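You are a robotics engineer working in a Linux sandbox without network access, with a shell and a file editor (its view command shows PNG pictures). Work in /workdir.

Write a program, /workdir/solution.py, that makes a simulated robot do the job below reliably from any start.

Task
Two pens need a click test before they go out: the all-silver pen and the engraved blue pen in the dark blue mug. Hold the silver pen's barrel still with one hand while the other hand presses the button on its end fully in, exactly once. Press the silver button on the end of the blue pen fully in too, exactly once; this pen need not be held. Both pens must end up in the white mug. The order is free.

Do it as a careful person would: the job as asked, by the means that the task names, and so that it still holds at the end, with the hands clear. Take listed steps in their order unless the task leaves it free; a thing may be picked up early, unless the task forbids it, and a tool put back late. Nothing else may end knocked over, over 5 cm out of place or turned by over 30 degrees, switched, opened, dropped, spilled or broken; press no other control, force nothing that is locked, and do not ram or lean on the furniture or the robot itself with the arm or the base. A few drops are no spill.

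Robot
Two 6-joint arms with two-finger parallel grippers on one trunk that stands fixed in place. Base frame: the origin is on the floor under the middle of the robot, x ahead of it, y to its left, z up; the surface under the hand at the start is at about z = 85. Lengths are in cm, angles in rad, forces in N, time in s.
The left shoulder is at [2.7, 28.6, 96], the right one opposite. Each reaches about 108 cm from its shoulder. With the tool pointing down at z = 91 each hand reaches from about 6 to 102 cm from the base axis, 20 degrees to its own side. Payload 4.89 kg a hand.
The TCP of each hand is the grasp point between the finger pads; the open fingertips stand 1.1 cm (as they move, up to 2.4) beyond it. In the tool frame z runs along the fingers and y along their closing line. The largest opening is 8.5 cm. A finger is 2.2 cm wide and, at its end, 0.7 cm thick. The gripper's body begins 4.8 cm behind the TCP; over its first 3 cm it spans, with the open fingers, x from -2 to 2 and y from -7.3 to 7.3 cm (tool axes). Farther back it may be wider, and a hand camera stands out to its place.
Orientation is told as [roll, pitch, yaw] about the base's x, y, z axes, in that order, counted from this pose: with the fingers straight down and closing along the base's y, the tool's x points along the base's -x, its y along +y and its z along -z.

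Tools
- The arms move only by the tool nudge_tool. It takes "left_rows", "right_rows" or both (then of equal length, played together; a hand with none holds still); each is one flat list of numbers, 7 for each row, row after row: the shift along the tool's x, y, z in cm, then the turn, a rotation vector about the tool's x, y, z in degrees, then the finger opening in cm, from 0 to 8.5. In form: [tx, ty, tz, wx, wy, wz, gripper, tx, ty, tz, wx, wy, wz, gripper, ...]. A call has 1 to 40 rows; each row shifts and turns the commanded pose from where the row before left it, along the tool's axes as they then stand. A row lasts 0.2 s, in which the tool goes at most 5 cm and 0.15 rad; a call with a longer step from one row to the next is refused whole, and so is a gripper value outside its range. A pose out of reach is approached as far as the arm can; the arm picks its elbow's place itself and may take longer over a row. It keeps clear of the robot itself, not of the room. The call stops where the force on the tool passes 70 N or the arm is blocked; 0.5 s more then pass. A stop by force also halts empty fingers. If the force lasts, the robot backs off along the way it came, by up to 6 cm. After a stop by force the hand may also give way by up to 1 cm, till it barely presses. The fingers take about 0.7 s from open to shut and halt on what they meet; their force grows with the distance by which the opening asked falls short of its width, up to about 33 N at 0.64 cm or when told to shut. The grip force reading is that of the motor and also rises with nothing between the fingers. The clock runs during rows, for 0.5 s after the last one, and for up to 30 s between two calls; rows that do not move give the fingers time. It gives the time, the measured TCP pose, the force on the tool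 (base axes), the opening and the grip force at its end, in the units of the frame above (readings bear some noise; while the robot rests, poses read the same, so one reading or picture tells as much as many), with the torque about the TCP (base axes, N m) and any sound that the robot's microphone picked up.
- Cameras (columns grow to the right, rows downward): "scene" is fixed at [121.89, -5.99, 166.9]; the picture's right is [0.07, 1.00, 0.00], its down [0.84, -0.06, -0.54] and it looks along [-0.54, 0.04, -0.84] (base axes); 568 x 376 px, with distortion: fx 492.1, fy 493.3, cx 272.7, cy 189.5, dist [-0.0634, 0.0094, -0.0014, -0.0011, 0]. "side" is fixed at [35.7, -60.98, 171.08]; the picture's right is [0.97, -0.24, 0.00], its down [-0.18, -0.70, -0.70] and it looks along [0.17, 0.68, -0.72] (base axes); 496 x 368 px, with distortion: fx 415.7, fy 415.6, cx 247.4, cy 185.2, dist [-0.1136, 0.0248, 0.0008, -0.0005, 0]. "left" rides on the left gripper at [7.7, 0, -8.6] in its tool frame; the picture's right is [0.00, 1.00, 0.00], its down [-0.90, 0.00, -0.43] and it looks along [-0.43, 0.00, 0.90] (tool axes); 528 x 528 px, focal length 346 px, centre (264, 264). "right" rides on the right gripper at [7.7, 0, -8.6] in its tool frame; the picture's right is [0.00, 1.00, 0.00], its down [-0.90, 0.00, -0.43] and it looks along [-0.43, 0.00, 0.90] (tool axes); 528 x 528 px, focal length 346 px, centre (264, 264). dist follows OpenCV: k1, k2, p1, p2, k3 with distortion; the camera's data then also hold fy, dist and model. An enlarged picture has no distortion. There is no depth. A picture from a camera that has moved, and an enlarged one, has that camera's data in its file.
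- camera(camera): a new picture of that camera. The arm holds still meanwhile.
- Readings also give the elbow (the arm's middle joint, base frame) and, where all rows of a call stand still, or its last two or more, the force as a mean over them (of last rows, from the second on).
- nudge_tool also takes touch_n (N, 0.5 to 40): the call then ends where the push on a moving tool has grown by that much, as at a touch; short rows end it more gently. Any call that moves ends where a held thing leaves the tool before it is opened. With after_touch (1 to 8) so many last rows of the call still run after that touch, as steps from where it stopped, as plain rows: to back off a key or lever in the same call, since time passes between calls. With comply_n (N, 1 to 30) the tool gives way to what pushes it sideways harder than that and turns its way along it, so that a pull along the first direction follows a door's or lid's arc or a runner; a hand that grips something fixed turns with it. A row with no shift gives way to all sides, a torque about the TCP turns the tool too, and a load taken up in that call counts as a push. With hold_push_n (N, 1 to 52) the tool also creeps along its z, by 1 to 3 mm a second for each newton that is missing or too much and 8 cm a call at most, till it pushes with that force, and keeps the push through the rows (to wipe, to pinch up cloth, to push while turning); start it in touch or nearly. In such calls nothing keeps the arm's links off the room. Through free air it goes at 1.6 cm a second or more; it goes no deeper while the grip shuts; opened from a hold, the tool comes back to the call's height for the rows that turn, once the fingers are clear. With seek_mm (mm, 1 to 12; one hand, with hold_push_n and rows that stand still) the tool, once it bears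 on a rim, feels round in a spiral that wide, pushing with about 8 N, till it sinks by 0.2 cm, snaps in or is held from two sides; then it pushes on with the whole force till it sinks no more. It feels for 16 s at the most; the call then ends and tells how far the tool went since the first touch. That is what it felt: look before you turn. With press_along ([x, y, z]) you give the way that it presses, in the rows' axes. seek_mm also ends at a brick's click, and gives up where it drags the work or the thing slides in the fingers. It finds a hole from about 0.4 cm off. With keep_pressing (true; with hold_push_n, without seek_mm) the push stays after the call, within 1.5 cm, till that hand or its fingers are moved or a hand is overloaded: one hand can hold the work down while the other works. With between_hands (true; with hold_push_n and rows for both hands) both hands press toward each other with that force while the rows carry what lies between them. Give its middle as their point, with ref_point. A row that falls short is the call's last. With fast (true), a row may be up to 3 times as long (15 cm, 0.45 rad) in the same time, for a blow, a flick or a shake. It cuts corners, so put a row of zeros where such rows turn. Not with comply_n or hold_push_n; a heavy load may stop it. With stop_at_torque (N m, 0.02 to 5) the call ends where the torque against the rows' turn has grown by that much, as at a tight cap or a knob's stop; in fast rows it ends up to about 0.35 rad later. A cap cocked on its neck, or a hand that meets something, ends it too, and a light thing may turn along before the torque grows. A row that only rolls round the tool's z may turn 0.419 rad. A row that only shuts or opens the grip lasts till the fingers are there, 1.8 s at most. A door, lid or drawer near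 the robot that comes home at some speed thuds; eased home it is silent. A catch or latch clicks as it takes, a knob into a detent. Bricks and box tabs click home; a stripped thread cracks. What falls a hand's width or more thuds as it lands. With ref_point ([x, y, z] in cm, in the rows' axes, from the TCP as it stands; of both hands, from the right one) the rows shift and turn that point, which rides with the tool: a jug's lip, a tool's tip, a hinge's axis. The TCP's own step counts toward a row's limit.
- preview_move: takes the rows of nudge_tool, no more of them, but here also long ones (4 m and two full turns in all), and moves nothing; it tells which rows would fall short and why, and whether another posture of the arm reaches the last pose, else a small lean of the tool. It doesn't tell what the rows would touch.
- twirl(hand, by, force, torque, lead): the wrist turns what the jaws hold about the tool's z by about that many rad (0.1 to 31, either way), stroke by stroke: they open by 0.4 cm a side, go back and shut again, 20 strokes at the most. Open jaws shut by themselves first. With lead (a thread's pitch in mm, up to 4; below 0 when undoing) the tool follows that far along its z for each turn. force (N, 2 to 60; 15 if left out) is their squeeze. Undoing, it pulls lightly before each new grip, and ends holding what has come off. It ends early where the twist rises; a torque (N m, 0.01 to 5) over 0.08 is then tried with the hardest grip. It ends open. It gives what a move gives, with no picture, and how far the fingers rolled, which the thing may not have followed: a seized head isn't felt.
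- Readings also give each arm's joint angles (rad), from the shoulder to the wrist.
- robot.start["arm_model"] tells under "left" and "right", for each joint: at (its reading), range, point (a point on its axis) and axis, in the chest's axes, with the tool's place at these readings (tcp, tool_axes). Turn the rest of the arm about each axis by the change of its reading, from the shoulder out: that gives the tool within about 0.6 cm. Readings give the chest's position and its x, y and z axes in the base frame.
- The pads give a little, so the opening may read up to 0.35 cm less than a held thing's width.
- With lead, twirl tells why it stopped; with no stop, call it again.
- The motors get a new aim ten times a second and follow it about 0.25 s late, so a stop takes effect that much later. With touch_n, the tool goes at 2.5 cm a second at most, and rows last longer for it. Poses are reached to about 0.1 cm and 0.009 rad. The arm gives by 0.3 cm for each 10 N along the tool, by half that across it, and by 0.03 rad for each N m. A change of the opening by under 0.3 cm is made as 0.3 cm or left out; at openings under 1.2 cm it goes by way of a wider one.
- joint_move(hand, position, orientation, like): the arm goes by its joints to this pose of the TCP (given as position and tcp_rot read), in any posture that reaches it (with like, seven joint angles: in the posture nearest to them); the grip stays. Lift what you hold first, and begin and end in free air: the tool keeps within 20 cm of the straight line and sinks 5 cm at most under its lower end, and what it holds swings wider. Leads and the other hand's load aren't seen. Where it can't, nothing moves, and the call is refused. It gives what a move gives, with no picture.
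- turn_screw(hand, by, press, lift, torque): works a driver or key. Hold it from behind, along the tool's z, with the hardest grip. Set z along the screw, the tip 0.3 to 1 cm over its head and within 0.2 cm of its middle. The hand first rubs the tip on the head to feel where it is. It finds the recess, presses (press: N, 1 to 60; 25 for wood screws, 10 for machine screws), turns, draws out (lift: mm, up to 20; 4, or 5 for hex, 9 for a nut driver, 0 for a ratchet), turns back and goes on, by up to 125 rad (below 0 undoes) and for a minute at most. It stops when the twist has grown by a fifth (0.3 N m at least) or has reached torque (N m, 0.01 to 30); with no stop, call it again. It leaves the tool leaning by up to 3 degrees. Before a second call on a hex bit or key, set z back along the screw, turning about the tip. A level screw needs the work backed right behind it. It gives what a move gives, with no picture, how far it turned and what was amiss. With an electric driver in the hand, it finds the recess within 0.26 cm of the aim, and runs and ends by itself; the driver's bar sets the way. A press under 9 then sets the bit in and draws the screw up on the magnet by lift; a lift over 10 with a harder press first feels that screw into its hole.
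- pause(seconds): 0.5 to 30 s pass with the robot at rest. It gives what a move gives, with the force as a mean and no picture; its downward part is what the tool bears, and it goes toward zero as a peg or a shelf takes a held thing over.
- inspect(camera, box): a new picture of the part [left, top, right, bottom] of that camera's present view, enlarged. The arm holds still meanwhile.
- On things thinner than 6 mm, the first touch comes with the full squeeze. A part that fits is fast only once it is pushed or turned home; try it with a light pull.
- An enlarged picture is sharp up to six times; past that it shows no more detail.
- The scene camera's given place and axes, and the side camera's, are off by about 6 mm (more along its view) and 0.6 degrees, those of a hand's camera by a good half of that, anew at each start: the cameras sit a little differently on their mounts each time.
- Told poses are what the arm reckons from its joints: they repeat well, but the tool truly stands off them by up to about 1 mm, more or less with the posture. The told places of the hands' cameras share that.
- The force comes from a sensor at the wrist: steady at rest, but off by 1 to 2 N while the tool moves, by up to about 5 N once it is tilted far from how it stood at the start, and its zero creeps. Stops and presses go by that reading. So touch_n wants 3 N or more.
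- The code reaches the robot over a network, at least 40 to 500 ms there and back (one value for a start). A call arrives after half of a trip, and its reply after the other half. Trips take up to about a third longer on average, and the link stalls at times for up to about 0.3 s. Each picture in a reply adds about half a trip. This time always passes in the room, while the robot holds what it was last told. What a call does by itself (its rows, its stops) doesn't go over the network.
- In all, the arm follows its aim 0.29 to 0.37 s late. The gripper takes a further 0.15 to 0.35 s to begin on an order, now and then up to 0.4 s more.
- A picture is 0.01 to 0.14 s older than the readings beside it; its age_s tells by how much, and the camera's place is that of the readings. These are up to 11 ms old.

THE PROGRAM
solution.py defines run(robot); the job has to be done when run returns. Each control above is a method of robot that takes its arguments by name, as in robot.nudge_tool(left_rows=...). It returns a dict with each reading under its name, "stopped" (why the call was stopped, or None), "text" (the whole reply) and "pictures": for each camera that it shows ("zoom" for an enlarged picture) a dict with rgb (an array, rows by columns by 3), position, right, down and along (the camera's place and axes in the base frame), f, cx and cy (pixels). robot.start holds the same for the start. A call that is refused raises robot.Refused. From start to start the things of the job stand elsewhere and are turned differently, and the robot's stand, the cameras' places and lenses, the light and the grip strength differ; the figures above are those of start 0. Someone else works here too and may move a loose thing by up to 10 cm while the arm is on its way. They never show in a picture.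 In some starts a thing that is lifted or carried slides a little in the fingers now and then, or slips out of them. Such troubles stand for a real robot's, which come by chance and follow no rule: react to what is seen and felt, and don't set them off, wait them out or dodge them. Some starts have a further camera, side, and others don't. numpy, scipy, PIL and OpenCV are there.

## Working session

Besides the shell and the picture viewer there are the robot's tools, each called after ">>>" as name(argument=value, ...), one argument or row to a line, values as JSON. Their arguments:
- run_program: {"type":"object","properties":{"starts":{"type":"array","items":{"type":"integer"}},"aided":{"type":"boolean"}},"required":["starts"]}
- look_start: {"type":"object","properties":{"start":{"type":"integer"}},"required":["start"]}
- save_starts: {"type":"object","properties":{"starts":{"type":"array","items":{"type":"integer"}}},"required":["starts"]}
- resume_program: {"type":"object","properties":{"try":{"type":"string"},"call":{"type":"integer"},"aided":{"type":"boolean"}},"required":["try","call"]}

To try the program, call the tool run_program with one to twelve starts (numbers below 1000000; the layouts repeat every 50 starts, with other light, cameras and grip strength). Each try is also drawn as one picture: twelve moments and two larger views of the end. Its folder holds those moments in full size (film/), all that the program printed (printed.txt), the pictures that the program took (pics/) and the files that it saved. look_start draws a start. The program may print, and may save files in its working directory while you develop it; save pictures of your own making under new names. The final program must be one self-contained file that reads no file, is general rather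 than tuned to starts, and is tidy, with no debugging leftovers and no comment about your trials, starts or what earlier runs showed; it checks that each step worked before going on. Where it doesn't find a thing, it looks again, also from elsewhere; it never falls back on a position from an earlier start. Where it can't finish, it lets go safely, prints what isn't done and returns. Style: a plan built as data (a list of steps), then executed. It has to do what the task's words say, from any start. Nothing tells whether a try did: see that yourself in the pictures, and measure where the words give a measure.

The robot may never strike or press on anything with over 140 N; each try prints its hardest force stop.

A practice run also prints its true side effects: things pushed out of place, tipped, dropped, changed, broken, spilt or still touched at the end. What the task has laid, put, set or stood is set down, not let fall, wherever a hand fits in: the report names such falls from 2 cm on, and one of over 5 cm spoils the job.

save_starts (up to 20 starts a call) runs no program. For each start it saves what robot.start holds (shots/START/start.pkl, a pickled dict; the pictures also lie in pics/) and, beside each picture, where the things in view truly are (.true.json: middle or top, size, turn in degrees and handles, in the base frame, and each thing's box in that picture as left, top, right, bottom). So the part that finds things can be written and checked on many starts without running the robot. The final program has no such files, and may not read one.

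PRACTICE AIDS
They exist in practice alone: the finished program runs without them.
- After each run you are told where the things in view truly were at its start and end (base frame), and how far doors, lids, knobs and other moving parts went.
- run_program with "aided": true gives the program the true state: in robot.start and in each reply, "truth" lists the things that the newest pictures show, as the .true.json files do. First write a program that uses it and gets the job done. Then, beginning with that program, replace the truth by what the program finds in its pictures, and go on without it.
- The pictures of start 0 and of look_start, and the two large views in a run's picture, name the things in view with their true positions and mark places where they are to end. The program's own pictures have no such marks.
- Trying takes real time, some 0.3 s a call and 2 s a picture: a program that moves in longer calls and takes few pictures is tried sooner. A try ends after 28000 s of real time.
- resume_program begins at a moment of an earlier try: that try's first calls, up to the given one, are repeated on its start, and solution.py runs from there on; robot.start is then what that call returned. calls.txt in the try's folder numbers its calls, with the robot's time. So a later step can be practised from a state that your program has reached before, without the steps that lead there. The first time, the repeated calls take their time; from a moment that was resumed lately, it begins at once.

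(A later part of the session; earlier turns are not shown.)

```bash
cd /workdir/dev; cat p3_view.py p4_rig.py
```

```text
# ---------------------------------------------------------------- pictures

MOUNT = np.array([7.7, 0.0, -8.6])
NEAR, FLOOR, PAIR = 1.0, 0.015, 0.5
GAZE = np.array([-0.43, 0.0, 0.903])


class View:
    """One picture of a hand camera, in which outlines of known shapes can be scored."""

    def __init__(self, picture, position, covering=None):
        self.rgb = np.asarray(picture["rgb"], np.float32)
        self.position = position
        self.axes = np.array([picture["right"], picture["down"], picture["along"]], float)
        self.f, self.centre = picture["f"], np.array([picture["cx"], picture["cy"]])
        self.depth = np.full(self.rgb.shape[:2], 999, np.float32)
        self.tensors = {}
        if covering is not None:
            self.cover(*covering)

    def cover(self, centres, radii):
        """Notes how far each pixel sees before it meets one of these balls (parts of the robot)."""
        height, width = self.depth.shape
        v, u = np.mgrid[2:height:4, 2:width:4]
        centres = centres - self.position
        distance = np.linalg.norm(centres, axis=1)
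        around = distance > radii + 0.5
        hit = self.rays(np.stack([u, v], axis=-1)) @ centres[around].T > np.sqrt((distance ** 2 - radii ** 2)[around])
        depth = np.where(hit, distance[around], 999).min(-1).astype(np.float32)
        self.depth = cv2.resize(depth, (width, height), interpolation=cv2.INTER_NEAREST)

    def rays(self, pixels):
        flat = (np.asarray(pixels, float) - self.centre) / self.f
        return unit(flat @ self.axes[:2] + self.axes[2])

    def on_level(self, pixels, z):
        rays = self.rays(pixels)
        return self.position + rays * (z - self.position[2]) / rays[..., 2:]

    def project(self, points):
        local = (points - self.position) @ self.axes.T
        return local[..., :2] * self.f / np.maximum(local[..., 2:], 1e-3) + self.centre

    @staticmethod
    def sample(image, pixels):
        flat = np.clip(pixels.reshape(-1, 2) - 0.5, -9, 9000).astype(np.float32)
        padded = np.resize(flat, (len(flat) // 1024 + 1, 1024, 2))
        values = cv2.remap(image, padded, None, cv2.INTER_LINEAR)
        return values.reshape(-1, *image.shape[2:])[:len(flat)].reshape(pixels.shape[:-1] + image.shape[2:])

    def colour(self, points):
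        return self.sample(self.rgb, self.project(points))

    def shows(self, points):
        return self.sample(self.depth, self.project(points)) > np.linalg.norm(points - self.position, axis=-1)

    def tensor(self, points, slack):
        """Edge strength (0 to 1) by doubled direction, and the free depth, blurred by slack cm at the points."""
        distance = np.linalg.norm(points.reshape(-1, 3)[::37].mean(0) - self.position)
        blur = 1.4 ** np.round(np.log(max(slack * self.f / distance, 0.9)) / np.log(1.4))
        if blur not in self.tensors:
            image = cv2.GaussianBlur(np.log(self.rgb + 20), (0, 0), blur)
            gx, gy = (cv2.Sobel(image, cv2.CV_32F, *d, scale=blur / 8) for d in ((1, 0), (0, 1)))
            xx, yy, xy = (gx * gx).mean(2), (gy * gy).mean(2), (gx * gy).mean(2)
            size = np.sqrt(xx + yy) + 1e-6
            nearby = cv2.dilate(size, np.ones((2 * int(blur * NEAR + 0.5) + 1,) * 2))
            scale = 1 / (size * (nearby + FLOOR + 2 * np.median(size)))
            self.tensors[blur] = np.dstack([(xx - yy) * scale, 2 * xy * scale, self.depth]).astype(np.float32)
        return self.tensors[blur]

    def edges(self, points, tangents, slack):
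        """How well edges run through the points along the tangents (within slack cm), and which points show."""
        pixels = self.project(points)
        way = self.project(points + 0.05 * tangents) - pixels
        dx, dy = way[..., 0], way[..., 1]
        t = self.sample(self.tensor(points, slack), pixels)
        support = (t[..., 0] * (dy * dy - dx * dx) - 2 * t[..., 1] * dx * dy) / (dx * dx + dy * dy + 1e-9)
        return support, t[..., 2] ** 2 > ((points - self.position) ** 2).sum(-1)


def match(views, outline, slack):
    """Mean edge support, per guess, of outline(view) = (points, tangents, weights, in sight).

    Neighbouring points form pairs that count most when both have support. An edge at a point of negative weight
    counts against the guess. Parts out of sight count as a quarter of their weight without support."""
    support = weight = 0.0
    for view in views:
        points, tangents, weights, in_sight = outline(view)
        edges, free = view.edges(points, tangents, slack)
        free = free & in_sight
        partner = np.arange(edges.shape[-1]) ^ 1
        edges = np.where(free[:, partner], edges + PAIR * np.minimum(edges[:, partner] - edges, 0), edges)
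        support = support + (np.where(weights < 0, np.maximum(edges, 0), edges) * free * weights).sum(-1)
        weight = weight + ((0.75 * free + 0.25) * np.maximum(weights, 0)).sum(-1)
    return support / (weight + 1e-6)


def climb(score, guess, spread, slack, finest):
    """Improves a guess by ever smaller clouds of trials; score(trials, slack) rates them. Gives guess and rating."""
    rng = np.random.default_rng(0)
    guess, spread = np.asarray(guess, float), np.asarray(spread, float)
    for shrink in 0.72 ** np.arange(11):
        trials = guess + spread * shrink * rng.normal(size=(60 * len(guess), len(guess)))
        trials[0] = guess
        order = np.argsort(-score(trials, max(finest, slack * shrink)))
        guess = trials[order[:4]].mean(0)
    return guess, float(score(guess[None], finest)[0])


def best_of(score, trials, spread, slack, finest, count=5):
    """Rates all trials coarsely and refines the best few that lie apart. Gives (guess, rating), best first."""
    ratings = np.concatenate([score(part, slack) for part in np.array_split(trials, len(trials) // 4000 + 1)])
    found = []
    while len(found) < count and ratings.max() > -1:
        top = trials[np.argmax(ratings)]
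        ratings[(np.abs(trials - top) <= 4 * np.asarray(spread)).all(1)] = -1
        found.append(climb(score, top, spread, slack, finest))
    return sorted(found, key=lambda pair: -pair[1])


def segments(pairs, spacing):
    """Points and tangents along straight edges."""
    points, tangents = [], []
    for a, b in np.asarray(pairs, float):
        count = 2 * max(1, int(np.linalg.norm(b - a) / spacing / 2))
        points += list(a + (b - a) * (np.arange(count)[:, None] + 0.5) / count)
        tangents += [unit(b - a)] * count
    return np.array(points), np.array(tangents)


def camera_mount(picture, axes, opening):
    """Where a hand camera really sits in the tool frame, from where the pads of its open fingers show."""
    near, far, root, pairs = FINGER_HALF, -1.0, -2.62, []
    for side in (-1, 1):
        pad, inner, outer = side * (opening / 2 + np.array([-0.015, 0.205, 0.685]))
        pairs += [((near, y, root), (near, y, 0.8)) for y in (inner, outer)]
        pairs += [((x, inner, z), (x, outer, z)) for x, z in ((near, root), (near, 0.8), (0.71, root))] * 3
        pairs += [((far, pad, root), (far, pad, 0.7)), ((-0.6, pad, 1.08), (0.7, pad, 1.08))]
    points, tangents = segments(pairs, 0.3)
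    view = View(picture, np.zeros(3))

    def score(mounts, slack):
        moved = (points - mounts[:, None]) @ axes.T
        return match([view], lambda _: (moved, tangents @ axes.T, 1.0, True), slack)

    trials = MOUNT + grid(*[np.arange(-1.05, 1.1, 0.15)] * 3)
    return best_of(score, trials, [0.12] * 3, 0.1, 0.03, 2)[0]
# ---------------------------------------------------------------- driving the robot

PARKS = {"left": (36, 24, 120), "right": (38, -27, 120)}


class Trouble(Exception):
    """A step did not work out; the plan may try it again."""


class Rig:
    """The robot with its latest readings, moved along paths that keep clear of the room."""

    def __init__(self, robot):
        self.robot = robot
        self.state = robot.start
        self.room = Room()
        self.mount = {hand: MOUNT for hand in OTHER}
        self.opening = {hand: WIDE for hand in OTHER}
        self.held = None    # the pen in the right hand, in that tool's frame
        self.clicks = 0

    def pose(self, hand):
        turn = Rotation.from_euler("xyz", self.state[hand + "_tcp_rot"]).as_matrix()
        return np.array(self.state[hand + "_position"], float), turn @ DOWNWARD

    def joints(self, hand):
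        return np.delete(self.state[hand + "_joint angles"], 2)

    def force(self, hand):
        return np.array(self.state[hand + "_contact_force"], float)

    def width(self, hand):
        return self.state[hand + "_opening"]

    def load(self, hand):
        if hand == "left" or self.held is None:
            return np.zeros((0, 4))
        return np.column_stack([self.held.at(np.linspace(0.3, PEN_LENGTH - 0.3, 9)[:, None]), np.full(9, 0.7)])

    def balls(self, hand, q=None, opening=None, loaded=True):
        tool = hand_balls(self.opening[hand] if opening is None else opening)
        return arm_balls(hand, self.joints(hand) if q is None else q, np.vstack([tool, self.load(hand)[:99 * loaded]]))

    def clearance(self, hand, q, opening=None, close=False, other=None):
        """Least gap of the arm for rows of joint angles, the other arm standing as it does or at other.

        For close work the fingers and their load are left out."""
        centres, radii = self.balls(hand, q, opening, not close)
        if close:
            centres, radii = centres[:, :-4], radii[:-4]
        arm, tool = slice(ARM_BALLS), slice(ARM_BALLS, None)
        others, other_radii = self.balls(OTHER[hand], other)
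        gaps = [self.room.gaps(centres[:, arm]) - radii[arm], self.room.gaps(centres[:, tool], close) - radii[tool],
                ball_gaps(centres[:, tool], radii[tool], centres[:, :OWN_BALLS], radii[:OWN_BALLS]) + 1.5,
                ball_gaps(centres, radii, others, other_radii)]
        return np.nan_to_num(np.hstack(gaps).min(1), nan=-99)

    def carry_clearance(self, hand, q):
        """Clearance that also keeps a load low, over the bench, and above any mug in front of the cell."""
        gaps, count = self.clearance(hand, q), len(self.load(hand))
        if count:
            x, y, z = np.moveaxis(self.room.local(self.balls(hand, q)[0][:, -count:]), -1, 0)
            limits = [x - FURNITURE[0, 0, 0] + 3, y - FURNITURE[0, 0, 1], 36 - z,
                      np.maximum(z - MUGS["white"].height, x - FURNITURE[1, 0, 0] + 2)]
            gaps = np.minimum(gaps, np.nan_to_num(np.hstack(limits).min(1), nan=-99))
        return gaps

    def send(self, hand, rows, **options):
        """Plays rows; gives the reason where the robot stopped early."""
        for first in range(0, len(rows), 40):
            flat = [float(v) for row in rows[first:first + 40] for v in row]
            self.state = self.robot.nudge_tool(**{hand + "_rows": flat}, **options)
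            self.clicks += sum(line.count("click") for line in self.state["text"].splitlines()
                               if line.startswith("heard"))
            LOG(self, hand)
            if self.held is not None and self.width("right") < 0.3:
                self.held = None
                raise Trouble("the pen has slipped out of the fingers")
            if self.state["stopped"]:
                return self.state["stopped"]
        return None

    def grip(self, hand, opening):
        if opening != self.opening[hand]:
            self.opening[hand] = opening
            self.send(hand, [[0] * 6 + [opening]] * 2)

    def line(self, hand, place, axes=None, step=1.5, **options):
        """Straight move in steps of at most step cm; gives the reason where it stopped early."""
        start, start_axes = self.pose(hand)
        turn = Rotation.from_matrix(start_axes.T @ (start_axes if axes is None else axes)).as_rotvec()
        count = int(max(np.linalg.norm(place - start) / step, np.linalg.norm(turn) / 0.07)) + 1
        t = np.linspace(0, 1, count + 1)[:, None]
        rows = rows_through(start + t * (place - start), start_axes @ Rotation.from_rotvec(t * turn).as_matrix(),
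                            self.opening[hand])
        return self.send(hand, rows, **options)

    def glide(self, hand, place, axes=None, step=1.5, **options):
        """Straight move that has to arrive."""
        stopped = self.line(hand, place, axes, step, **options)
        if stopped:
            raise Trouble(stopped)

    def step(self, hand, shift):
        """A small shift followed by a short rest, so that the force is read standing still."""
        opening = self.opening[hand]
        stopped = self.send(hand, [[*shift @ self.pose(hand)[1], 0, 0, 0, opening]] + [[0] * 6 + [opening]] * 3)
        if stopped:
            raise Trouble(stopped)

    @contextmanager
    def returning(self, hand):
        """Takes the hand back to where it stands now, if what is done meanwhile goes wrong."""
        place, axes = self.pose(hand)
        try:
            yield
        except Trouble:
            self.line(hand, place, axes)
            raise

    def travel(self, hand, goal, margin=2.0):
        """Goes to these joint angles by a path that keeps clear."""
        if joint_distance(goal, self.joints(hand)) < 0.02:
            return
        corners = find_route(lambda q: self.carry_clearance(hand, q), self.joints(hand), goal, margin)
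        if corners is None:
            raise Trouble(f"no clear way for the {hand} arm")
        for a, b in zip(corners, corners[1:]):
            rows = rows_through(*forward(hand, np.linspace(a, b, 21)), 0)
            size = max(np.linalg.norm(rows[:, :3], axis=1).max() / 4, np.linalg.norm(rows[:, 3:6], axis=1).max() / 7)
            t = np.linspace(0, 1, int(size * 20 * 1.3) + 3)[:, None]
            places, axes = forward(hand, a + (b - a) * (t - 0.3 * np.sin(2 * np.pi * t) / (2 * np.pi)))
            places[0], axes[0] = self.pose(hand)
            stopped = self.send(hand, rows_through(places, axes, self.opening[hand]))
            if stopped:
                raise Trouble(stopped)

    def choose(self, hand, places, axes, costs=0.0, margin=2.0):
        """Index and joint angles of the best clear pose; low costs, short ways and wide gaps count as good."""
        q = inverse(hand, places, axes)
        costs = np.nan_to_num(costs + 0.2 * joint_distance(q, self.joints(hand)), nan=np.inf, posinf=np.inf)
        order = np.argsort(costs)[:np.isfinite(costs).sum()]
        for some in np.array_split(order, len(order) // 400 + 1) if len(order) else ():
            gaps = self.carry_clearance(hand, q[some])
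            if gaps.max() > margin:
                best = some[np.argmin(np.where(gaps > margin, costs[some] - 0.2 * np.minimum(gaps, 4), np.inf))]
                return best, q[best]
        raise Trouble(f"no clear pose for the {hand} arm")

    def reach(self, hand, places, axes, costs=0.0, margin=2.0):
        """Travels to the best of these poses and gives its index."""
        best, q = self.choose(hand, places, axes, costs, margin)
        self.travel(hand, q, margin)
        return best

    def workable(self, hand, places, axes, opening, margin=1.0, other=None):
        """A cost for each pose of close work: 0 where the arm reaches it and keeps clear, else infinite."""
        q = inverse(hand, places, axes)
        costs = np.full(len(q), np.inf)
        reached = np.flatnonzero(np.isfinite(q[:, 0]))
        for some in np.array_split(reached, len(reached) // 400 + 1) if len(reached) else ():
            gaps = self.clearance(hand, q[some], opening, True, None if other is None else other[some])
            costs[some] = np.where(gaps > margin, 0, np.inf)
        return costs

    def park(self, hand):
        shifts = grid(*[(0, -5, 5)] * 3)
        self.reach(hand, PARKS[hand] + shifts, np.tile(DOWNWARD, (len(shifts), 1, 1)), np.abs(shifts).sum(1))

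    def view(self, hand, target=None, span=None, picture=None):
        """A picture of the hand's camera: the given one, a new one, or one enlarged to span cm round a target."""
        if picture is None and span is None:
            picture = self.robot.camera(camera=hand)["pictures"][hand]
        place, axes = self.pose(hand)
        position = place + axes @ self.mount[hand]
        if picture is None:
            whole = self.robot.start["pictures"][hand]
            size = np.array(whole["rgb"].shape[1::-1])
            x, y, z = (target - position) @ axes @ aim(GAZE, (1, 0, 0))
            half = int(np.clip(whole["f"] * span / max(z, 1), 50, size.min() / 2))
            middle = np.clip(np.array([y, -x]) * whole["f"] / max(z, 1) + size / 2, half, size - half).astype(int)
            box = [int(v) for v in (*(middle - half), *(middle + half))]
            picture = self.robot.inspect(camera=hand, box=box)["pictures"]["zoom"]
        centres, radii = zip(*(arm_balls(side, self.joints(side), snug_balls(self.width(side))) for side in OTHER))
        return View(picture, position, (np.hstack(centres)[0], np.hstack(radii)))

    def face(self, hand, target, distance, turn, dip):
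        """Points the hand's camera at the target from about this distance, gazing about along (turn, dip)."""
        self.grip(hand, WIDE)
        scales, turns, dips, rolls = grid((1, 1.2, 1.5), (0, -10, 10, -20, 20, -35, 35, -55, 55, -80, 80),
                                          np.arange(-20, 31, 10), np.arange(0, 360, 30)).T
        gazes = heading(turn + turns, dip + dips)
        axes = rolled(aim(gazes, heading(turn + turns, dip + dips - 90)), rolls) @ aim(GAZE, (1, 0, 0)).T
        eyes = target - distance * scales[:, None] * gazes
        costs = 4 * (scales - 1) + np.degrees(np.arccos(np.clip(gazes @ heading(turn, dip), -1, 1))) / 10
        sight = eyes[:, None] + np.linspace(0, 0.7, 8)[:, None] * (target - eyes)[:, None]
        blocked = np.minimum(self.room.gaps(sight, True), ball_gaps(sight, np.zeros(8), *self.balls(OTHER[hand])))
        places = eyes - axes @ self.mount[hand]
        self.reach(hand, places, axes, costs + 10 * (blocked.min(1) < 1) + np.abs(turns) / 100, 2.5)
```

```bash
cd /workdir/dev; cat p5_find.py
```

```text
# ---------------------------------------------------------------- finding things

# Edges of the pen fixture, its rests, the tooling block and the sill, in the room's own frame.
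LANDMARKS = ([((x, -23.7, 0.7), (x, -6.4, 0.7)) for x in (-7.25, 0.55)]
             + [((-7.25, y, 0.7), (0.55, y, 0.7)) for y in (-23.7, -6.4)] * 2
             + [((-4.6, y, 1), (-2, y, 1)) for y in (-18.5, -17.1, -12.8, -11.4)] * 2
             + [((17.6, -24, 0), (17.6, 1.5, 0))] + [((18, y, 2.4), (30, y, 2.4)) for y in (-24, 1.5)]
             + [((x, -35, 2), (x, 0, 2)) for x in (-17.5, -14.8)])
# A pen's outline as (distance from the button's end, radius, weight): along its sides, and round its steps.
PEN_SIDES = np.array([(s, 0.24, 1.5) for s in (0.15, 0.4, 0.65, 0.9)]
                     + [(s, PEN_RADIUS, 1) for s in (1.3, 1.6, *np.arange(2, 12, 0.8))]
                     + [(12.5, 0.28, 1.5), (12.9, 0.22, 1.5), (13.3, 0.16, 1.5), (13.6, 0.11, 1)]
                     + [(s, radius, -2.5) for s in (-0.5, 14.3) for radius in (0.2, PEN_RADIUS)])
PEN_STEPS = np.array([(0, 0.24, 2.5), (0, -0.24, 2.5), (1.1, 0.45, 1.5), (1.38, 0.45, 1.5), (12.25, 0.33, 2.5),
                      (PEN_LENGTH, 0.05, 1)])


def find_cell(view):
    """Origin and axes of the room from its red lamp and the edges round it, or None."""
    red, green, blue = np.moveaxis(cv2.GaussianBlur(view.rgb, (0, 0), 0.8), -1, 0)
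    labels, count = ndimage.label((red > 130) & (red > 1.6 * green) & (red > 1.5 * blue))
    points, tangents = segments(LANDMARKS, 1.2)
    found = []

    def score(trials, slack):
        back = rolled(np.eye(3), -np.degrees(trials[:, 2]))
        origins = np.column_stack([trials[:, :2], np.full(len(trials), BENCH)])
        return match([view], lambda _: (points @ back + origins[:, None], tangents @ back, 1.0, True), slack)

    for label in range(1, count + 1):
        pixels = np.argwhere(labels == label)[:, ::-1] + 0.5
        lamp = view.on_level(pixels.mean(0), BENCH + LAMP_HEIGHT)
        if 0.25 < len(pixels) * (np.linalg.norm(lamp - view.position) / view.f) ** 2 < 8 and 60 < lamp[0] < 110:
            trials = [*lamp[:2], 0] + grid(*[np.arange(-1.5, 1.6, 0.3)] * 2, np.arange(-0.3, 0.31, 0.015))
            found += best_of(score, trials, [0.3, 0.3, 0.015], 0.25, 0.15, 2)
    guess, rating = max(found, key=lambda pair: pair[1], default=(None, 0))
    NOTE("cell", guess, rating, sorted(r for _, r in found)[-4:])
    return None if rating < CELL_RATING else (np.array([*guess[:2], BENCH]), rolled(np.eye(3), np.degrees(guess[2])))


def mug_outline(name, spots):
    outer, inner, height, base = MUGS[name]
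    turns = np.arange(0, 2 * np.pi, np.pi / 10)
    out, around = (np.column_stack([np.cos(turns + t), np.sin(turns + t), 0 * turns]) for t in (0, np.pi / 2))
    rims = np.vstack([outer * out, inner * out]) + height * UP
    share = np.linspace(0.15, 0.9, 5)[:, None]
    radii, taper = base + (outer - base) * share, (outer - base) / height
    feet = np.column_stack([spots, np.full(len(spots), BENCH)])[:, None]

    def outline(view):
        to_eye = (view.position - feet) * [1, 1, 0]
        near = np.minimum((base + taper * (view.position[2] - BENCH)) / np.linalg.norm(to_eye, axis=-1)[..., None], 1)
        front, side = near * unit(to_eye), np.sqrt(1 - near ** 2) * np.cross(UP, unit(to_eye))
        walls = [feet + radii * (front + s * side) + share * height * UP for s in (-1, 1)]
        return np.hstack([feet + rims, *walls]), np.vstack([around, around, [UP] * 10]), 1.0, True

    return outline


def find_mug(view, name, spots):
    """The foot of the named mug, looked for at these spots (x, y), or None."""
    height = MUGS[name].height
    spots = spots[view.shows(np.column_stack([spots, np.full(len(spots), BENCH + height)]))]
    if not len(spots):
        return None
    for spot, rating in best_of(lambda trials, slack: match([view], mug_outline(name, trials), slack),
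                                spots, [0.4, 0.4], 0.3, 0.07, 4):
        points = mug_outline(name, spot[None])(view)[0][0]
        rim = (points[:20] + points[20:40]) / 2
        colour = np.median(view.colour(rim[view.shows(rim)]), axis=0) if view.shows(rim).any() else np.zeros(3)
        pale = colour[:2].mean() > 0.5 * np.median(view.rgb) and colour[2] < 1.35 * colour[0]
        NOTE("mug", name, spot, rating, colour, np.median(view.rgb))
        if rating > MUG_RATING and pale == (name == "white"):
            return np.array([*spot, BENCH])
    return None


def past_mugs(points, eye, mugs):
    """Which points the eye can see past the walls of these mugs."""
    ray, clear = eye - points, True
    for name, foot in mugs.items():
        _, inner, height, _ = MUGS[name]
        out = points[..., :2] - foot[:2]
        a, b, c = (ray[..., :2] ** 2).sum(-1), (out * ray[..., :2]).sum(-1), (out ** 2).sum(-1) - inner ** 2
        t = (-b - np.sign(c) * np.sqrt(np.maximum(b * b - a * c, 0))) / a
        clear = clear & ((b * b < a * c) | (t < 0) | (points[..., 2] + t * ray[..., 2] > BENCH + height))
    return clear


def pen_outline(ends, ways, mugs, length=PEN_LENGTH):
    """Outline of the first length cm of pens, given by their buttons' ends and their ways toward the tip."""
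    sides, steps = (np.repeat(table[table[:, 0] < length], 2, axis=0) for table in (PEN_SIDES, PEN_STEPS))
    s, radius, weights = np.vstack([sides, steps]).T[..., None]
    bearing = np.concatenate([np.resize([-np.pi / 2, np.pi / 2], len(sides)), np.resize([-0.4, 0.4], len(steps))])
    cos, sin, lengthwise = np.cos(bearing)[:, None], np.sin(bearing)[:, None], np.arange(len(s))[:, None] < len(sides)
    ends, ways = ends[:, None], ways[:, None]

    def outline(view):
        side = unit(np.cross(ways, view.position - ends))
        front = np.cross(side, ways)
        points = ends + s * ways + radius * (cos * front + sin * side)
        tangents = np.where(lengthwise, ways, cos * side - sin * front)
        return points, tangents, weights[:, 0], past_mugs(points, view.position, mugs)

    return outline


def pen_kind(view, pen, mugs):
    """Tells the two pens apart by the barrel's colour."""
    points = pen.at(np.linspace(1.6, 11.5, 40)[:, None])
    points = points[view.shows(points) & past_mugs(points, view.position, mugs)]
    if len(points) < 3:
        return None
    red, _, blue = np.median(view.colour(points) + 6, axis=0)
    NOTE("kind", red, blue, blue / red)
    return "blue" if blue > 1.6 * red else "silver"


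def refine_pen(views, pen, mugs, shift, tilt, doubt=lambda ends, ways: 0.0):
    """Fits a pen to the views, from a guess that is good to about shift cm and tilt rad. Gives pen and rating."""
    sides = aim(pen.way, np.roll(pen.way, 1) + 0.01).T[:2]
    length = 8 if pen.mug else PEN_LENGTH

    def poses(trials):
        ways = unit(pen.way + trials[:, 3:] @ sides)
        return pen.at(2) + trials[:, :3] - 2 * ways, ways

    def score(trials, slack):
        return match(views, pen_outline(*poses(trials), mugs, length), slack) - doubt(*poses(trials))

    guess, rating = climb(score, np.zeros(5), [shift] * 3 + [tilt] * 2, 0.15, 0.035)
    ends, ways = poses(guess[None])
    return Pen(ends[0], ways[0], pen.mug), rating


def leaning(name, foot):
    """Doubt about pens that don't stand on this mug's bottom and lean on its rim."""
    _, inner, height, _ = MUGS[name]

    def doubt(ends, ways):
        tips = ends + PEN_LENGTH * ways - foot
        rims = tips + ways * (height - tips[:, 2:]) / ways[:, 2:]
        return (0.2 * (tips[:, 2] - MUG_BOTTOM) ** 2 + 0.1 * (np.hypot(*rims.T[:2]) - inner + 0.56) ** 2
                + 0.1 * np.maximum(np.hypot(*tips.T[:2]) - inner, 0) ** 2)

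    return doubt


def find_standing(views, kind, name, mugs):
    """The pen of this kind that stands in the named mug, or None."""
    _, inner, height, _ = MUGS[name]

    def poses(trials):
        tips = mugs[name] + np.column_stack([trials[:, :2], np.full(len(trials), MUG_BOTTOM)])
        rims = mugs[name] + height * UP + (inner - 0.56) * np.column_stack(
            [np.cos(trials[:, 2]), np.sin(trials[:, 2]), np.zeros(len(trials))])
        return tips + PEN_LENGTH * unit(rims - tips), unit(tips - rims)

    def score(trials, slack):
        return (match(views, pen_outline(*poses(trials), mugs, 8), slack)
                - np.maximum(np.hypot(*trials.T[:2]) - inner, 0))

    trials = grid(*[np.arange(-3.3, 3.4, 0.6)] * 2, np.arange(0, 2 * np.pi, 0.05))
    for guess, _ in best_of(score, trials[np.hypot(*trials.T[:2]) < inner], [0.8, 0.8, 0.06], 0.15, 0.05, 6):
        ends, ways = poses(guess[None])
        pen, rating = refine_pen(views, Pen(ends[0], ways[0], name), mugs, 0.12, 0.02, leaning(name, mugs[name]))
        NOTE("standing", kind, name, pen, rating)
        if rating > STANDING_RATING and pen_kind(views[-1], pen, mugs) == kind:
            return pen
    return None


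def clip_contrast(view, pen):
    """How much more contrast the barrel shows where its clip should be than at the mirrored place."""
    side = unit(np.cross(pen.way, view.position - pen.end))
    spreads = []
    for first in (1.8, PEN_LENGTH - 5.6):
        points = pen.at(np.linspace(first, first + 3.8, 20)[:, None, None]) + np.linspace(-0.8, 0.8, 25)[:, None] * side
        spreads.append(np.abs(np.diff(np.log(view.colour(points).mean(-1) + 20), axis=1)).mean())
    return np.log((spreads[0] + 1e-3) / (spreads[1] + 1e-3))


def find_lying(view, kind, room, middle, radius):
    """The pen of this kind that lies within radius cm of the middle, or None."""
    spots = middle[:2] + grid(*[np.arange(-radius - 6, radius + 6, 0.3)] * 2)
    spots = np.column_stack([spots, room.ground(spots) + PEN_RADIUS])
    strength = np.hypot(*view.sample(view.tensor(spots, 0.2), view.project(spots)).T[:2])
    spots = spots[(strength > 0.4) & view.shows(spots) & (room.gaps(spots, True) > 0.2)]
    trials = np.array([(*spot, turn) for spot in spots[:, :2] for turn in np.arange(0, 2 * np.pi, 0.05)])

    def poses(trials):
        ways = np.column_stack([np.cos(trials[:, 2]), np.sin(trials[:, 2]), np.zeros(len(trials))])
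        levels = room.ground(trials[:, :2] + 6 * ways[:, :2]) + PEN_RADIUS
        return np.column_stack([trials[:, :2], levels]) - BUTTON * ways, ways

    def score(trials, slack):
        return match([view], pen_outline(*poses(trials), room.mugs), slack)

    ends, ways = poses(trials.reshape(-1, 3))
    trials = trials[np.linalg.norm(ends + 7 * ways - middle, axis=1) < radius]
    ends, ways = poses(trials)
    trials = trials[room.gaps(ends + 12 * ways, True) > -0.3]
    if not len(trials):
        return None
    found = []
    for guess, _ in best_of(score, trials, [0.3, 0.3, 0.04], 0.2, 0.05, 8):
        turned_round = guess + [*((PEN_LENGTH - 2 * BUTTON) * heading(np.degrees(guess[2]))[:2]), np.pi]
        for start in (guess, turned_round):
            better, rating = climb(score, start, [0.2, 0.2, 0.015], 0.12, 0.04)
            pen = Pen(*(rows[0] for rows in poses(better[None])), None)
            clip = clip_contrast(view, pen)
            NOTE("lying", pen, rating, clip)
            if rating > LYING_RATING and pen_kind(view, pen, room.mugs) == kind:
                found.append((rating + 0.1 * np.clip(clip, -1, 1), pen))
    return max(found, key=lambda pair: pair[0], default=(0, None))[1]


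def find_held(views, pen, pinch, closing, mugs):
    """Fits a held pen that may have slid or swung, about the closing line at the pinch, from the given pose."""
    swing = np.cross(closing, pen.way)

    def poses(trials):
        ways = pen.way * np.cos(trials[:, 2:]) + swing * np.sin(trials[:, 2:])
        return pinch + trials[:, 1:2] * swing + (trials[:, :1] - (pinch - pen.end) @ pen.way) * ways, ways

    def score(trials, slack):
        return match(views, pen_outline(*poses(trials), mugs), slack)

    trials = grid(np.arange(-3, 3.1, 0.25), np.arange(-1.5, 1.6, 0.25), np.arange(-1.2, 1.21, 0.03))
    fits = []
    for guess, _ in best_of(score, trials, [0.25, 0.25, 0.03], 0.2, 0.1, 3):
        fits.append(refine_pen(views, Pen(*(rows[0] for rows in poses(guess[None])), None), mugs, 0.12, 0.015,
                               lambda ends, ways: 0.3 * ((ends - pinch) @ closing) ** 2 + 10 * (ways @ closing) ** 2))
    found, rating = max(fits, key=lambda pair: pair[1])
    NOTE("held", found, [r for _, r in fits])
    return found if rating > HELD_RATING else None


CELL_RATING, MUG_RATING, STANDING_RATING, LYING_RATING, HELD_RATING = 0.35, 0.45, 0.3, 0.3, 0.25
```

```bash
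cd /workdir/dev; cat p6_job.py
```

```text
# ---------------------------------------------------------------- the job

# Looks over the bench as (hand, spot in the room's frame, distance, compass angle, dip).
CELL_LOOKS = [("right", (-1, -25, 0), 30, 10, 75), ("right", (6, -9, 0), 32, 25, 60), ("right", (-6, -38, 0), 32, 0, 65)]
FRONT_LOOKS = [("right", (-33, -42, 0), 38, 0, 75), ("left", (-33, -16, 0), 38, 0, 75),
               ("left", (-33, 8, 0), 40, 0, 75), ("right", (-33, -25, 0), 36, 40, 60)]
PRESS_FORCE = 8.5
PINCH = np.array([0.0, 0.0, FINGER_TIP - PEN_RADIUS])
JAWS = 2.4
HOVER = 16.0


def rim_of(name, foot):
    return foot + MUGS[name].height * UP


def applied(axes, points):
    """Points of the tool's frame (point, xyz) turned by rows of axes: (pose, point, xyz)."""
    return np.einsum("nij,bj->nbi", axes, np.reshape(points, (-1, 3)))


def finger_points(*openings):
    """Points on the fingers' two narrow sides, in the tool's frame."""
    ys = [side * (opening / 2 + depth) for opening in openings for side in (-1, 1) for depth in (0, FINGER_THICK)]
    return grid((-FINGER_HALF, FINGER_HALF), ys, np.linspace(-2.5, FINGER_TIP - 0.05, 8))


class Job:
    """The steps of the click test, with what is known of the pens and mugs."""

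    def __init__(self, robot):
        self.rig = Rig(robot)
        self.room = self.rig.room
        self.seen = {}          # where each pen was last seen
        self.in_hand = None
        self.clicked = set()
        self.delivered = set()

    # ---- looking

    def calibrate(self, hand, picture):
        mount, rating = camera_mount(picture, self.rig.pose(hand)[1], self.rig.width(hand))
        NOTE("mount", hand, mount, rating)
        if rating > 0.55:
            self.rig.mount[hand] = mount
        return rating > 0.55

    def survey(self):
        """Calibrates the hand cameras and finds the cell and both mugs."""
        rig, room = self.rig, self.room
        fresh = rig.state is rig.robot.start
        for hand in OTHER:
            if not (fresh and self.calibrate(hand, rig.state["pictures"][hand])):
                self.calibrate(hand, rig.robot.camera(camera=hand)["pictures"][hand])
        views = [rig.view(hand, picture=rig.state["pictures"][hand] if fresh else None) for hand in OTHER]
        cell = find_cell(views[0]) or find_cell(views[1])
        for hand, target, turn in (("right", (82, 5, BENCH), 25), ("left", (82, 0, BENCH), -5),
                                   ("right", (85, -12, BENCH), 10), ("right", (85, 22, BENCH), 40)):
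            if cell is None:
                rig.park(OTHER[hand])
                rig.face(hand, np.array(target, float), 62, turn, 40)
                views.append(rig.view(hand))
                cell = find_cell(views[-1])
        if cell is None:
            raise Trouble("the laser cell is not to be seen")
        room.origin, room.axes = cell
        for view in views:
            if "white" not in room.mugs:
                self.spot_mug(view, "white")
        if "white" not in room.mugs:
            self.seek_mug("white")

    def spot_mug(self, view, name, near=None):
        """Looks for a mug in one view, round a spot or all over the free bench, and notes where it stands."""
        room = self.room
        if near is None:
            spots = room.world(grid(np.arange(-47, 20, 0.4), np.arange(-66, 30, 0.4), [0]))
        else:
            spots = near + grid(*[np.arange(-13, 13, 0.4)] * 2, [0])
        spots = spots[box_gaps(room.local(spots + 5 * UP), FURNITURE) > 2]
        foot = find_mug(view, name, spots[:, :2])
        if foot is not None:
            room.mugs[name] = foot
        return foot is not None

    def look_about(self, looks):
        """Gives a view and the spot looked at for each of these looks that can be taken."""
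        for hand, spot, distance, turn, dip in looks:
            try:
                self.rig.park(OTHER[hand])
                self.rig.face(hand, self.room.world(spot), distance, turn, dip)
            except Trouble:
                continue
            yield self.rig.view(hand), self.room.world(spot)

    def seek_mug(self, name):
        far_look = [("right", (6, -12, 4), 42, 25, 45)]
        looks = far_look + CELL_LOOKS + FRONT_LOOKS if name == "blue" else FRONT_LOOKS + far_look
        if not any(self.spot_mug(view, name) for view, _ in self.look_about(looks)):
            raise Trouble(f"the {name} mug is not to be seen")

    def look_in_mug(self, kind, name, hand, looks):
        """Finds a pen in a mug from looks (distance, compass angle, dip), or gives None."""
        rig, room, views = self.rig, self.room, []
        if name not in room.mugs:
            self.seek_mug(name)
        rig.park(OTHER[hand])
        for distance, turn, dip in looks:
            before = room.mugs[name]
            rig.face(hand, rim_of(name, before), distance, turn, dip)
            if not self.spot_mug(rig.view(hand), name, before):
                del room.mugs[name]
                raise Trouble(f"the {name} mug has left its place")
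            if np.linalg.norm(room.mugs[name] - before) > (1 if views else 5):
                raise Trouble(f"the {name} mug has moved")
            views.append(rig.view(hand, rim_of(name, room.mugs[name]), 7.5))
        return find_standing(views, kind, name, room.mugs)

    def locate(self, kind):
        """Finds a pen that isn't held: where it was last seen or is to be expected, then everywhere else."""
        room, last = self.room, self.seen.get(kind)
        looks = CELL_LOOKS + FRONT_LOOKS
        mugs = ["blue", "white"]
        if last is not None and last.mug is None:
            spot = room.local(last.at(7)) * [1, 1, 0]
            looks = [("right", spot, 30, 10, 75)] + sorted(looks, key=lambda look: np.linalg.norm(look[1] - spot))
        first = last.mug if last is not None else "blue" if kind == "blue" else None
        places = [first] * (first is not None) + looks + [name for name in mugs if name != first]
        for place in places:
            if place in mugs:
                pen = self.look_in_mug(kind, place, "right", [(24, -10, 55), (21, 45, 33)])
            else:
                pen = next((find_lying(view, kind, room, spot, 15) for view, spot in self.look_about([place])), None)
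            if pen is not None:
                self.seen[kind] = pen
                TRUTH(self, kind, pen)
                return pen
        raise Trouble(f"the {kind} pen is not to be seen")

    def confirm(self, kind, pen):
        """Checks from close by that a pen is still where it was found."""
        view = self.rig.view("right", pen.at(2 if pen.mug else 6), 4 if pen.mug else 9)
        if pen.mug:
            better, rating = refine_pen([view], pen, self.room.mugs, 0.15, 0.01,
                                        lambda ends, ways: 0.3 * ((ends - pen.end) ** 2).sum(1))
            NOTE("confirm", better, rating)
            pen = pen if rating > STANDING_RATING else None
        else:
            pen = find_lying(view, kind, self.room, pen.at(7), 2)
        if pen is None:
            raise Trouble(f"the {kind} pen has left its place")
        return pen

    def measure_held(self, target, distance):
        """Finds how the pen sits in the right hand, with the left camera from the side. Gives the left view."""
        rig = self.rig
        place, axes = rig.pose("right")
        closing = axes[:, 1] * np.sign(axes[:, 1] @ heading(-50))
        rig.face("left", target, distance, compass(closing), 35)
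        whole = rig.view("left")
        pen = rig.held.moved(place, axes)
        views = [rig.view("left", pen.at(7), 10), rig.view("right", pen.at(1), 4)]
        pen = find_held(views, pen, place + axes @ PINCH, axes[:, 1], {})
        if pen is None:
            raise Trouble("the held pen is not to be seen")
        rig.held = pen.seen_from(place, axes)
        TRUTH(self, self.in_hand, pen)
        return whole

    # ---- pressing

    def press(self, kind, hand, place, way):
        """Presses a button that the hand meets at the place: inward only, step by step, till it bottoms out."""
        rig = self.rig
        before, push = rig.clicks, 0.0
        try:
            with rig.returning(hand):
                rig.glide(hand, place - 0.8 * way, step=0.5, touch_n=4)
                rig.step(hand, 0 * way)
                rest = rig.force(hand)
                while push < PRESS_FORCE and (rig.pose(hand)[0] - place) @ way < 1.6:
                    rig.step(hand, way * (0.2 if push < 2.5 and rig.clicks == before else 0.1))
                    push = (rest - rig.force(hand)) @ way
                    NOTE("push", push, (rig.pose(hand)[0] - place) @ way)
                TRUTH(self, kind, None)
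                rig.glide(hand, place - 4 * way, step=0.6)
        finally:
            if rig.clicks > before:
                self.clicked.add(kind)
        if kind not in self.clicked:
            raise Trouble(f"the {kind} pen has not clicked")

    def click_standing(self, kind, pen):
        """Presses the button of a pen that stands in a mug with the side of the shut right fingers."""
        rig = self.rig
        turns, dips = grid(np.arange(-40, 91, 5), np.arange(5, 51, 5)).T
        axes = aim(heading(turns, dips), -pen.way)
        places = pen.end - axes @ [-FINGER_HALF, 0, 1.0]
        waits = places - 3 * pen.way - 3 * axes[..., 2]
        slant = axes[..., 2] @ pen.way
        costs = np.where(np.abs(slant - 0.1) < 0.35, 10 * np.abs(slant - 0.1), np.inf)
        costs += rig.workable("right", places + 1.2 * pen.way, axes, 0) + rig.workable("right", waits, axes, 4)
        rig.grip("right", 4)
        best = rig.reach("right", waits, axes, costs, 0.3)
        self.confirm(kind, pen)
        rig.grip("right", 0)
        rig.glide("right", places[best] - 2.5 * pen.way, axes[best], 0.8)
        self.press(kind, "right", places[best], pen.way)

    def pressing_poses(self, ends, ways, sides):
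        """Poses of the left hand whose shut fingertips just touch these buttons."""
        return ends - FINGER_TIP * ways, aim(ways, sides)

    def click_held(self, kind):
        """Holds the pen still in the right hand and presses its button with the left fingertips."""
        rig = self.rig
        rig.park("left")
        xs, ys, zs, turns, dips, rolls = grid((-35, -30), (-12, -4, 4), (21, 26), (-120, -90, -60, -30), (20, 35, 50),
                                              (-60, -30, 0, 30, 60)).T
        ends = np.column_stack([self.room.origin[0] + xs, ys, BENCH + zs])
        ways = heading(turns, dips)
        axes = rolled(aim(ways, -UP), rolls) @ aim(rig.held.way, (0, 0, 1)).T
        places = ends - axes @ rig.held.end
        q = inverse("right", places, axes)
        costs = np.minimum(*(sum(rig.workable("left", *self.pressing_poses(ends - back * ways, ways, side * axes[..., 1]),
                                              0, 2.5, q) for back in (0, 6)) for side in (-1, 1)))
        rig.reach("right", places, axes, costs + 0.1 * zs + np.abs(rolls) / 60 + np.abs(turns + 75) / 40, 2.5)
        self.measure_held(rig.held.moved(*rig.pose("right")).at(4), 24)
        if not self.button_free():
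            self.lay_down()
            raise Trouble(f"the {kind} pen's button is between the fingers")
        pen = rig.held.moved(*rig.pose("right"))
        sides = heading(np.arange(0, 360, 15)) @ aim(pen.way, UP).T
        places, axes = self.pressing_poses(np.tile(pen.end, (len(sides), 1)), pen.way, sides)
        rig.grip("left", 0)
        best = rig.reach("left", places - 5 * pen.way, axes, rig.workable("left", places + 1.2 * pen.way, axes, 0))
        self.press(kind, "left", places[best], pen.way)

    def button_free(self):
        return abs(self.rig.held.end[0]) > FINGER_HALF + 0.8 or self.rig.held.end[2] > FINGER_TIP + 0.8

    def click(self, kind):
        """Presses a pen's button once: the blue pen's as it stands in its mug, else held in the other hand."""
        if kind in self.clicked:
            return
        if self.rig.held is None:
            pen = self.locate(kind)
            if kind == "blue" and pen.mug:
                return self.click_standing(kind, pen)
            self.pick(kind, pen)
        return self.click_held(kind)

    # ---- taking

    def close_on(self, kind, pen):
        rig = self.rig
        rig.grip("right", 0)
        if not 0.6 < rig.width("right") < 1.7:
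            rig.grip("right", JAWS)
            raise Trouble(f"the fingers have missed the {kind} pen")
        rig.held, self.in_hand = pen.seen_from(*rig.pose("right")), kind
        self.delivered.discard(kind)

    def pick_standing(self, kind, pen):
        """Takes a pen by the part of its barrel that stands out of the mug, and draws it out."""
        rig, foot = self.rig, self.room.mugs[pen.mug]
        turns, dips, depths = grid(np.arange(-40, 91, 5), np.arange(5, 51, 5), np.arange(0.4, 2.3, 0.1)).T
        axes = aim(heading(turns, dips), -pen.way)
        places = pen.at(BUTTON + depths[:, None]) - axes @ [-FINGER_HALF, 0, 1.6]
        waits = places - 4 * pen.way - 3 * axes[..., 2]
        fingers = places[:, None] + applied(axes, finger_points(JAWS, 2 * PEN_RADIUS))
        slant = np.abs(axes[..., 2] @ pen.way - 0.27)
        clear = (wall_gaps(fingers, pen.mug, foot).min(1) > 0.1) & (slant < 0.3)
        places, axes, waits, costs = (rows[clear] for rows in (places, axes, waits, 6 * slant - 8 * depths))
        lift = rim_of(pen.mug, foot) + 2.5 * UP - pen.at(PEN_LENGTH)
        costs += sum(rig.workable("right", at, axes, 4) for at in (places, waits, places + lift))
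        rig.grip("right", 4)
        best = rig.reach("right", waits, axes, costs, 0.3)
        NOTE("grasp depth", depths[clear][best], turns[clear][best], dips[clear][best])
        self.confirm(kind, pen)
        rig.grip("right", JAWS)
        rig.glide("right", places[best] - 2.5 * pen.way, axes[best], 0.8)
        with rig.returning("right"):
            rig.glide("right", places[best] - 0.6 * pen.way, step=0.3, touch_n=4)
            rig.line("right", places[best], step=0.08, touch_n=3)
            self.close_on(kind, pen)
        self.room.filled.discard(pen.mug)
        rig.glide("right", rig.pose("right")[0] + lift, step=0.8)

    def pick_lying(self, kind, pen):
        """Pinches a lying pen from above, a little below its button, and lifts it."""
        rig = self.rig

        def poses(pen):
            flips, tilts, spots = grid((1, -1), (0, -8, 8, -16, 16), (2.9, 3.4, 2.5)).T
            axes = aim(-UP + np.tan(np.radians(tilts))[:, None] * pen.way, -flips[:, None] * pen.way)
            places = pen.at(spots[:, None]) - axes @ PINCH + FINGER_HALF * np.abs(axes[:, 2:, 0]) * UP
            fingers = places[:, None] + applied(axes, finger_points(JAWS)) + 0.2 * UP
            blocked = self.room.gaps(fingers, True).min(1) < 0
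            costs = (flips < 0) * 3 + np.abs(tilts) / 3 + 2 * np.abs(spots - 2.9) + 5 * blocked
            return places, axes, costs + rig.workable("right", places, axes, JAWS, 0.5)

        places, axes, costs = poses(pen)
        rig.grip("right", 6)
        best = rig.reach("right", places + 7 * UP, axes, costs, 1.0)
        pen = self.seen[kind] = self.confirm(kind, pen)
        TRUTH(self, kind, pen)
        place, axes = (rows[best] for rows in poses(pen)[:2])
        if axes[:, 0] @ rig.pose("right")[1][:, 0] < 0.9:
            raise Trouble(f"the {kind} pen lies otherwise than it seemed")
        rig.grip("right", JAWS)
        with rig.returning("right"):
            rig.glide("right", place + 2.5 * UP, axes, 1.0)
            rig.glide("right", place + 0.6 * UP, step=0.3, touch_n=4)
            if not rig.line("right", place - 0.6 * UP, step=0.08, touch_n=4):
                raise Trouble("the fingers have not found the bench")
            rig.line("right", rig.pose("right")[0] + 0.12 * UP)
            self.close_on(kind, pen)
        rig.glide("right", rig.pose("right")[0] + 7 * UP, step=0.8)

    def pick(self, kind, pen):
        (self.pick_standing if pen.mug else self.pick_lying)(kind, pen)

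    def take(self, kind):
        """Gets the pen into the right hand."""
        if self.rig.held is None:
            self.pick(kind, self.locate(kind))

    # ---- putting down

    def insertions(self):
        """Poses that stand the held pen in the white mug, the hover poses above them, and their costs."""
        rig, held, foot = self.rig, self.rig.held, self.room.mugs["white"]
        turns, leans, bearings, sideways = grid(np.arange(-45, 106, 15), (10, 17, 24), np.arange(-90, 91, 30),
                                                (-1.7, -0.9, 0, 0.9, 1.7)).T
        ways = -heading(turns + bearings, leans - 90)
        tips = (foot + MUG_BOTTOM * UP + sideways[:, None] * heading(turns + bearings + 90)
                + ways * [1, 1, 0] * MUGS["white"].height / 2)
        axes = aim(ways, heading(turns)) @ aim(held.way, (0, 0, 1)).T
        places = tips - axes @ held.at(PEN_LENGTH)
        path = tips[:, None] - np.arange(0, 15, 0.75)[:, None] * ways[:, None]
        fingers = places[:, None] + applied(axes, finger_points(JAWS, 2 * PEN_RADIUS))
        rooms = [wall_gaps(path, "white", foot).min(1) - PEN_RADIUS, wall_gaps(fingers, "white", foot).min(1) + 0.4]
        for kind in self.delivered:
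            rooms += [self.seen[kind].gaps(path).min(1) - PEN_RADIUS, self.seen[kind].gaps(fingers).min(1)]
        room = np.min(rooms, axis=0)
        costs = -5 * np.minimum(room, 1.2) + np.abs(leans - 17) / 15 + np.abs(bearings) / 90 + np.abs(turns - 40) / 60
        order = np.argsort(costs)[:max(300, (room > 0.6).sum())]
        places, axes, ways, costs = places[order], axes[order], ways[order], costs[order]
        hovers = places + ways * HOVER / ways[:, 2:]
        costs += sum(rig.workable("right", at, axes, JAWS, 0.7) for at in (places, (places + hovers) / 2))
        return places, axes, hovers, costs

    def line_up(self):
        """Brings the held pen over the white mug, both as the left camera sees them. Gives the pose inside."""
        rig, room = self.rig, self.room
        for _ in range(3):
            rig.park("left")
            _, axes, hovers, costs = self.insertions()
            rig.reach("right", hovers, axes, costs)
            before = room.mugs["white"]
            if not self.spot_mug(self.measure_held(before + 17 * UP, 32), "white", before):
                self.seek_mug("white")
            elif self.delivered and np.linalg.norm(room.mugs["white"] - before) > 1:
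                self.check_delivered()
            else:
                places, axes, hovers, costs = self.insertions()
                best, q = rig.choose("right", hovers, axes, costs + 0.1 * np.linalg.norm(hovers - rig.pose("right")[0], axis=1))
                if np.linalg.norm(hovers[best] - rig.pose("right")[0]) < 6 and joint_distance(q, rig.joints("right")) < 0.8:
                    rig.travel("right", q)
                    return places[best], axes[best]
        raise Trouble("the pen could not be lined up with the white mug")

    def put(self, kind):
        """Stands the pen in the white mug, tip first, and lets go once it rests on the bottom."""
        rig = self.rig
        if kind in self.delivered:
            return
        self.take(kind)
        place, axes = self.line_up()
        way = axes @ rig.held.way
        with rig.returning("right"):
            rig.glide("right", place - 1.0 * way, axes, 0.5, touch_n=4)
            rig.line("right", place + 0.7 * way, step=0.08, touch_n=4)
        self.seen[kind] = rig.held.moved(*rig.pose("right"))._replace(mug="white")
        TRUTH(self, kind, self.seen[kind])
        self.let_go()
        self.room.filled.add("white")
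        rig.line("right", place - 4 * axes[:, 2] - 1 * way, step=0.6)
        rig.line("right", place - 5 * axes[:, 2] + 8 * UP)
        self.delivered.add(kind)
        self.check_delivered()

    def let_go(self):
        self.rig.held = None
        self.rig.grip("right", JAWS)

    def check_delivered(self):
        """Looks into the white mug for the pens that should stand there."""
        for kind in sorted(self.delivered):
            pen = self.look_in_mug(kind, "white", "left", [(26, -80, 55), (26, 0, 55)])
            if pen is None:
                self.delivered.discard(kind)
                raise Trouble(f"the {kind} pen is not to be seen in the white mug")
            self.seen[kind] = pen
            TRUTH(self, kind, pen)

    def lay_down(self):
        raise Trouble("todo")

    def withdraw(self):
        for hand in OTHER:
            self.rig.park(hand)


PLAN = [
    ("find the cell and the white mug", Job.survey),
    ("click the blue pen", Job.click, "blue"),
    ("take the blue pen", Job.take, "blue"),
    ("put the blue pen in the white mug", Job.put, "blue"),
    ("take the silver pen", Job.take, "silver"),
    ("click the silver pen", Job.click, "silver"),
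    ("put the silver pen in the white mug", Job.put, "silver"),
    ("take the hands clear", Job.withdraw),
]
TRIES = 4


def run(robot):
    job = Job(robot)
    for words, action, *arguments in PLAN:
        for _ in range(TRIES):
            try:
                NOTE("STEP", words)
                action(job, *arguments)
                break
            except (Trouble, robot.Refused) as trouble:
                print(f"{words}: {trouble}")
        else:
            print(f"Not done: {words}")
            return
```

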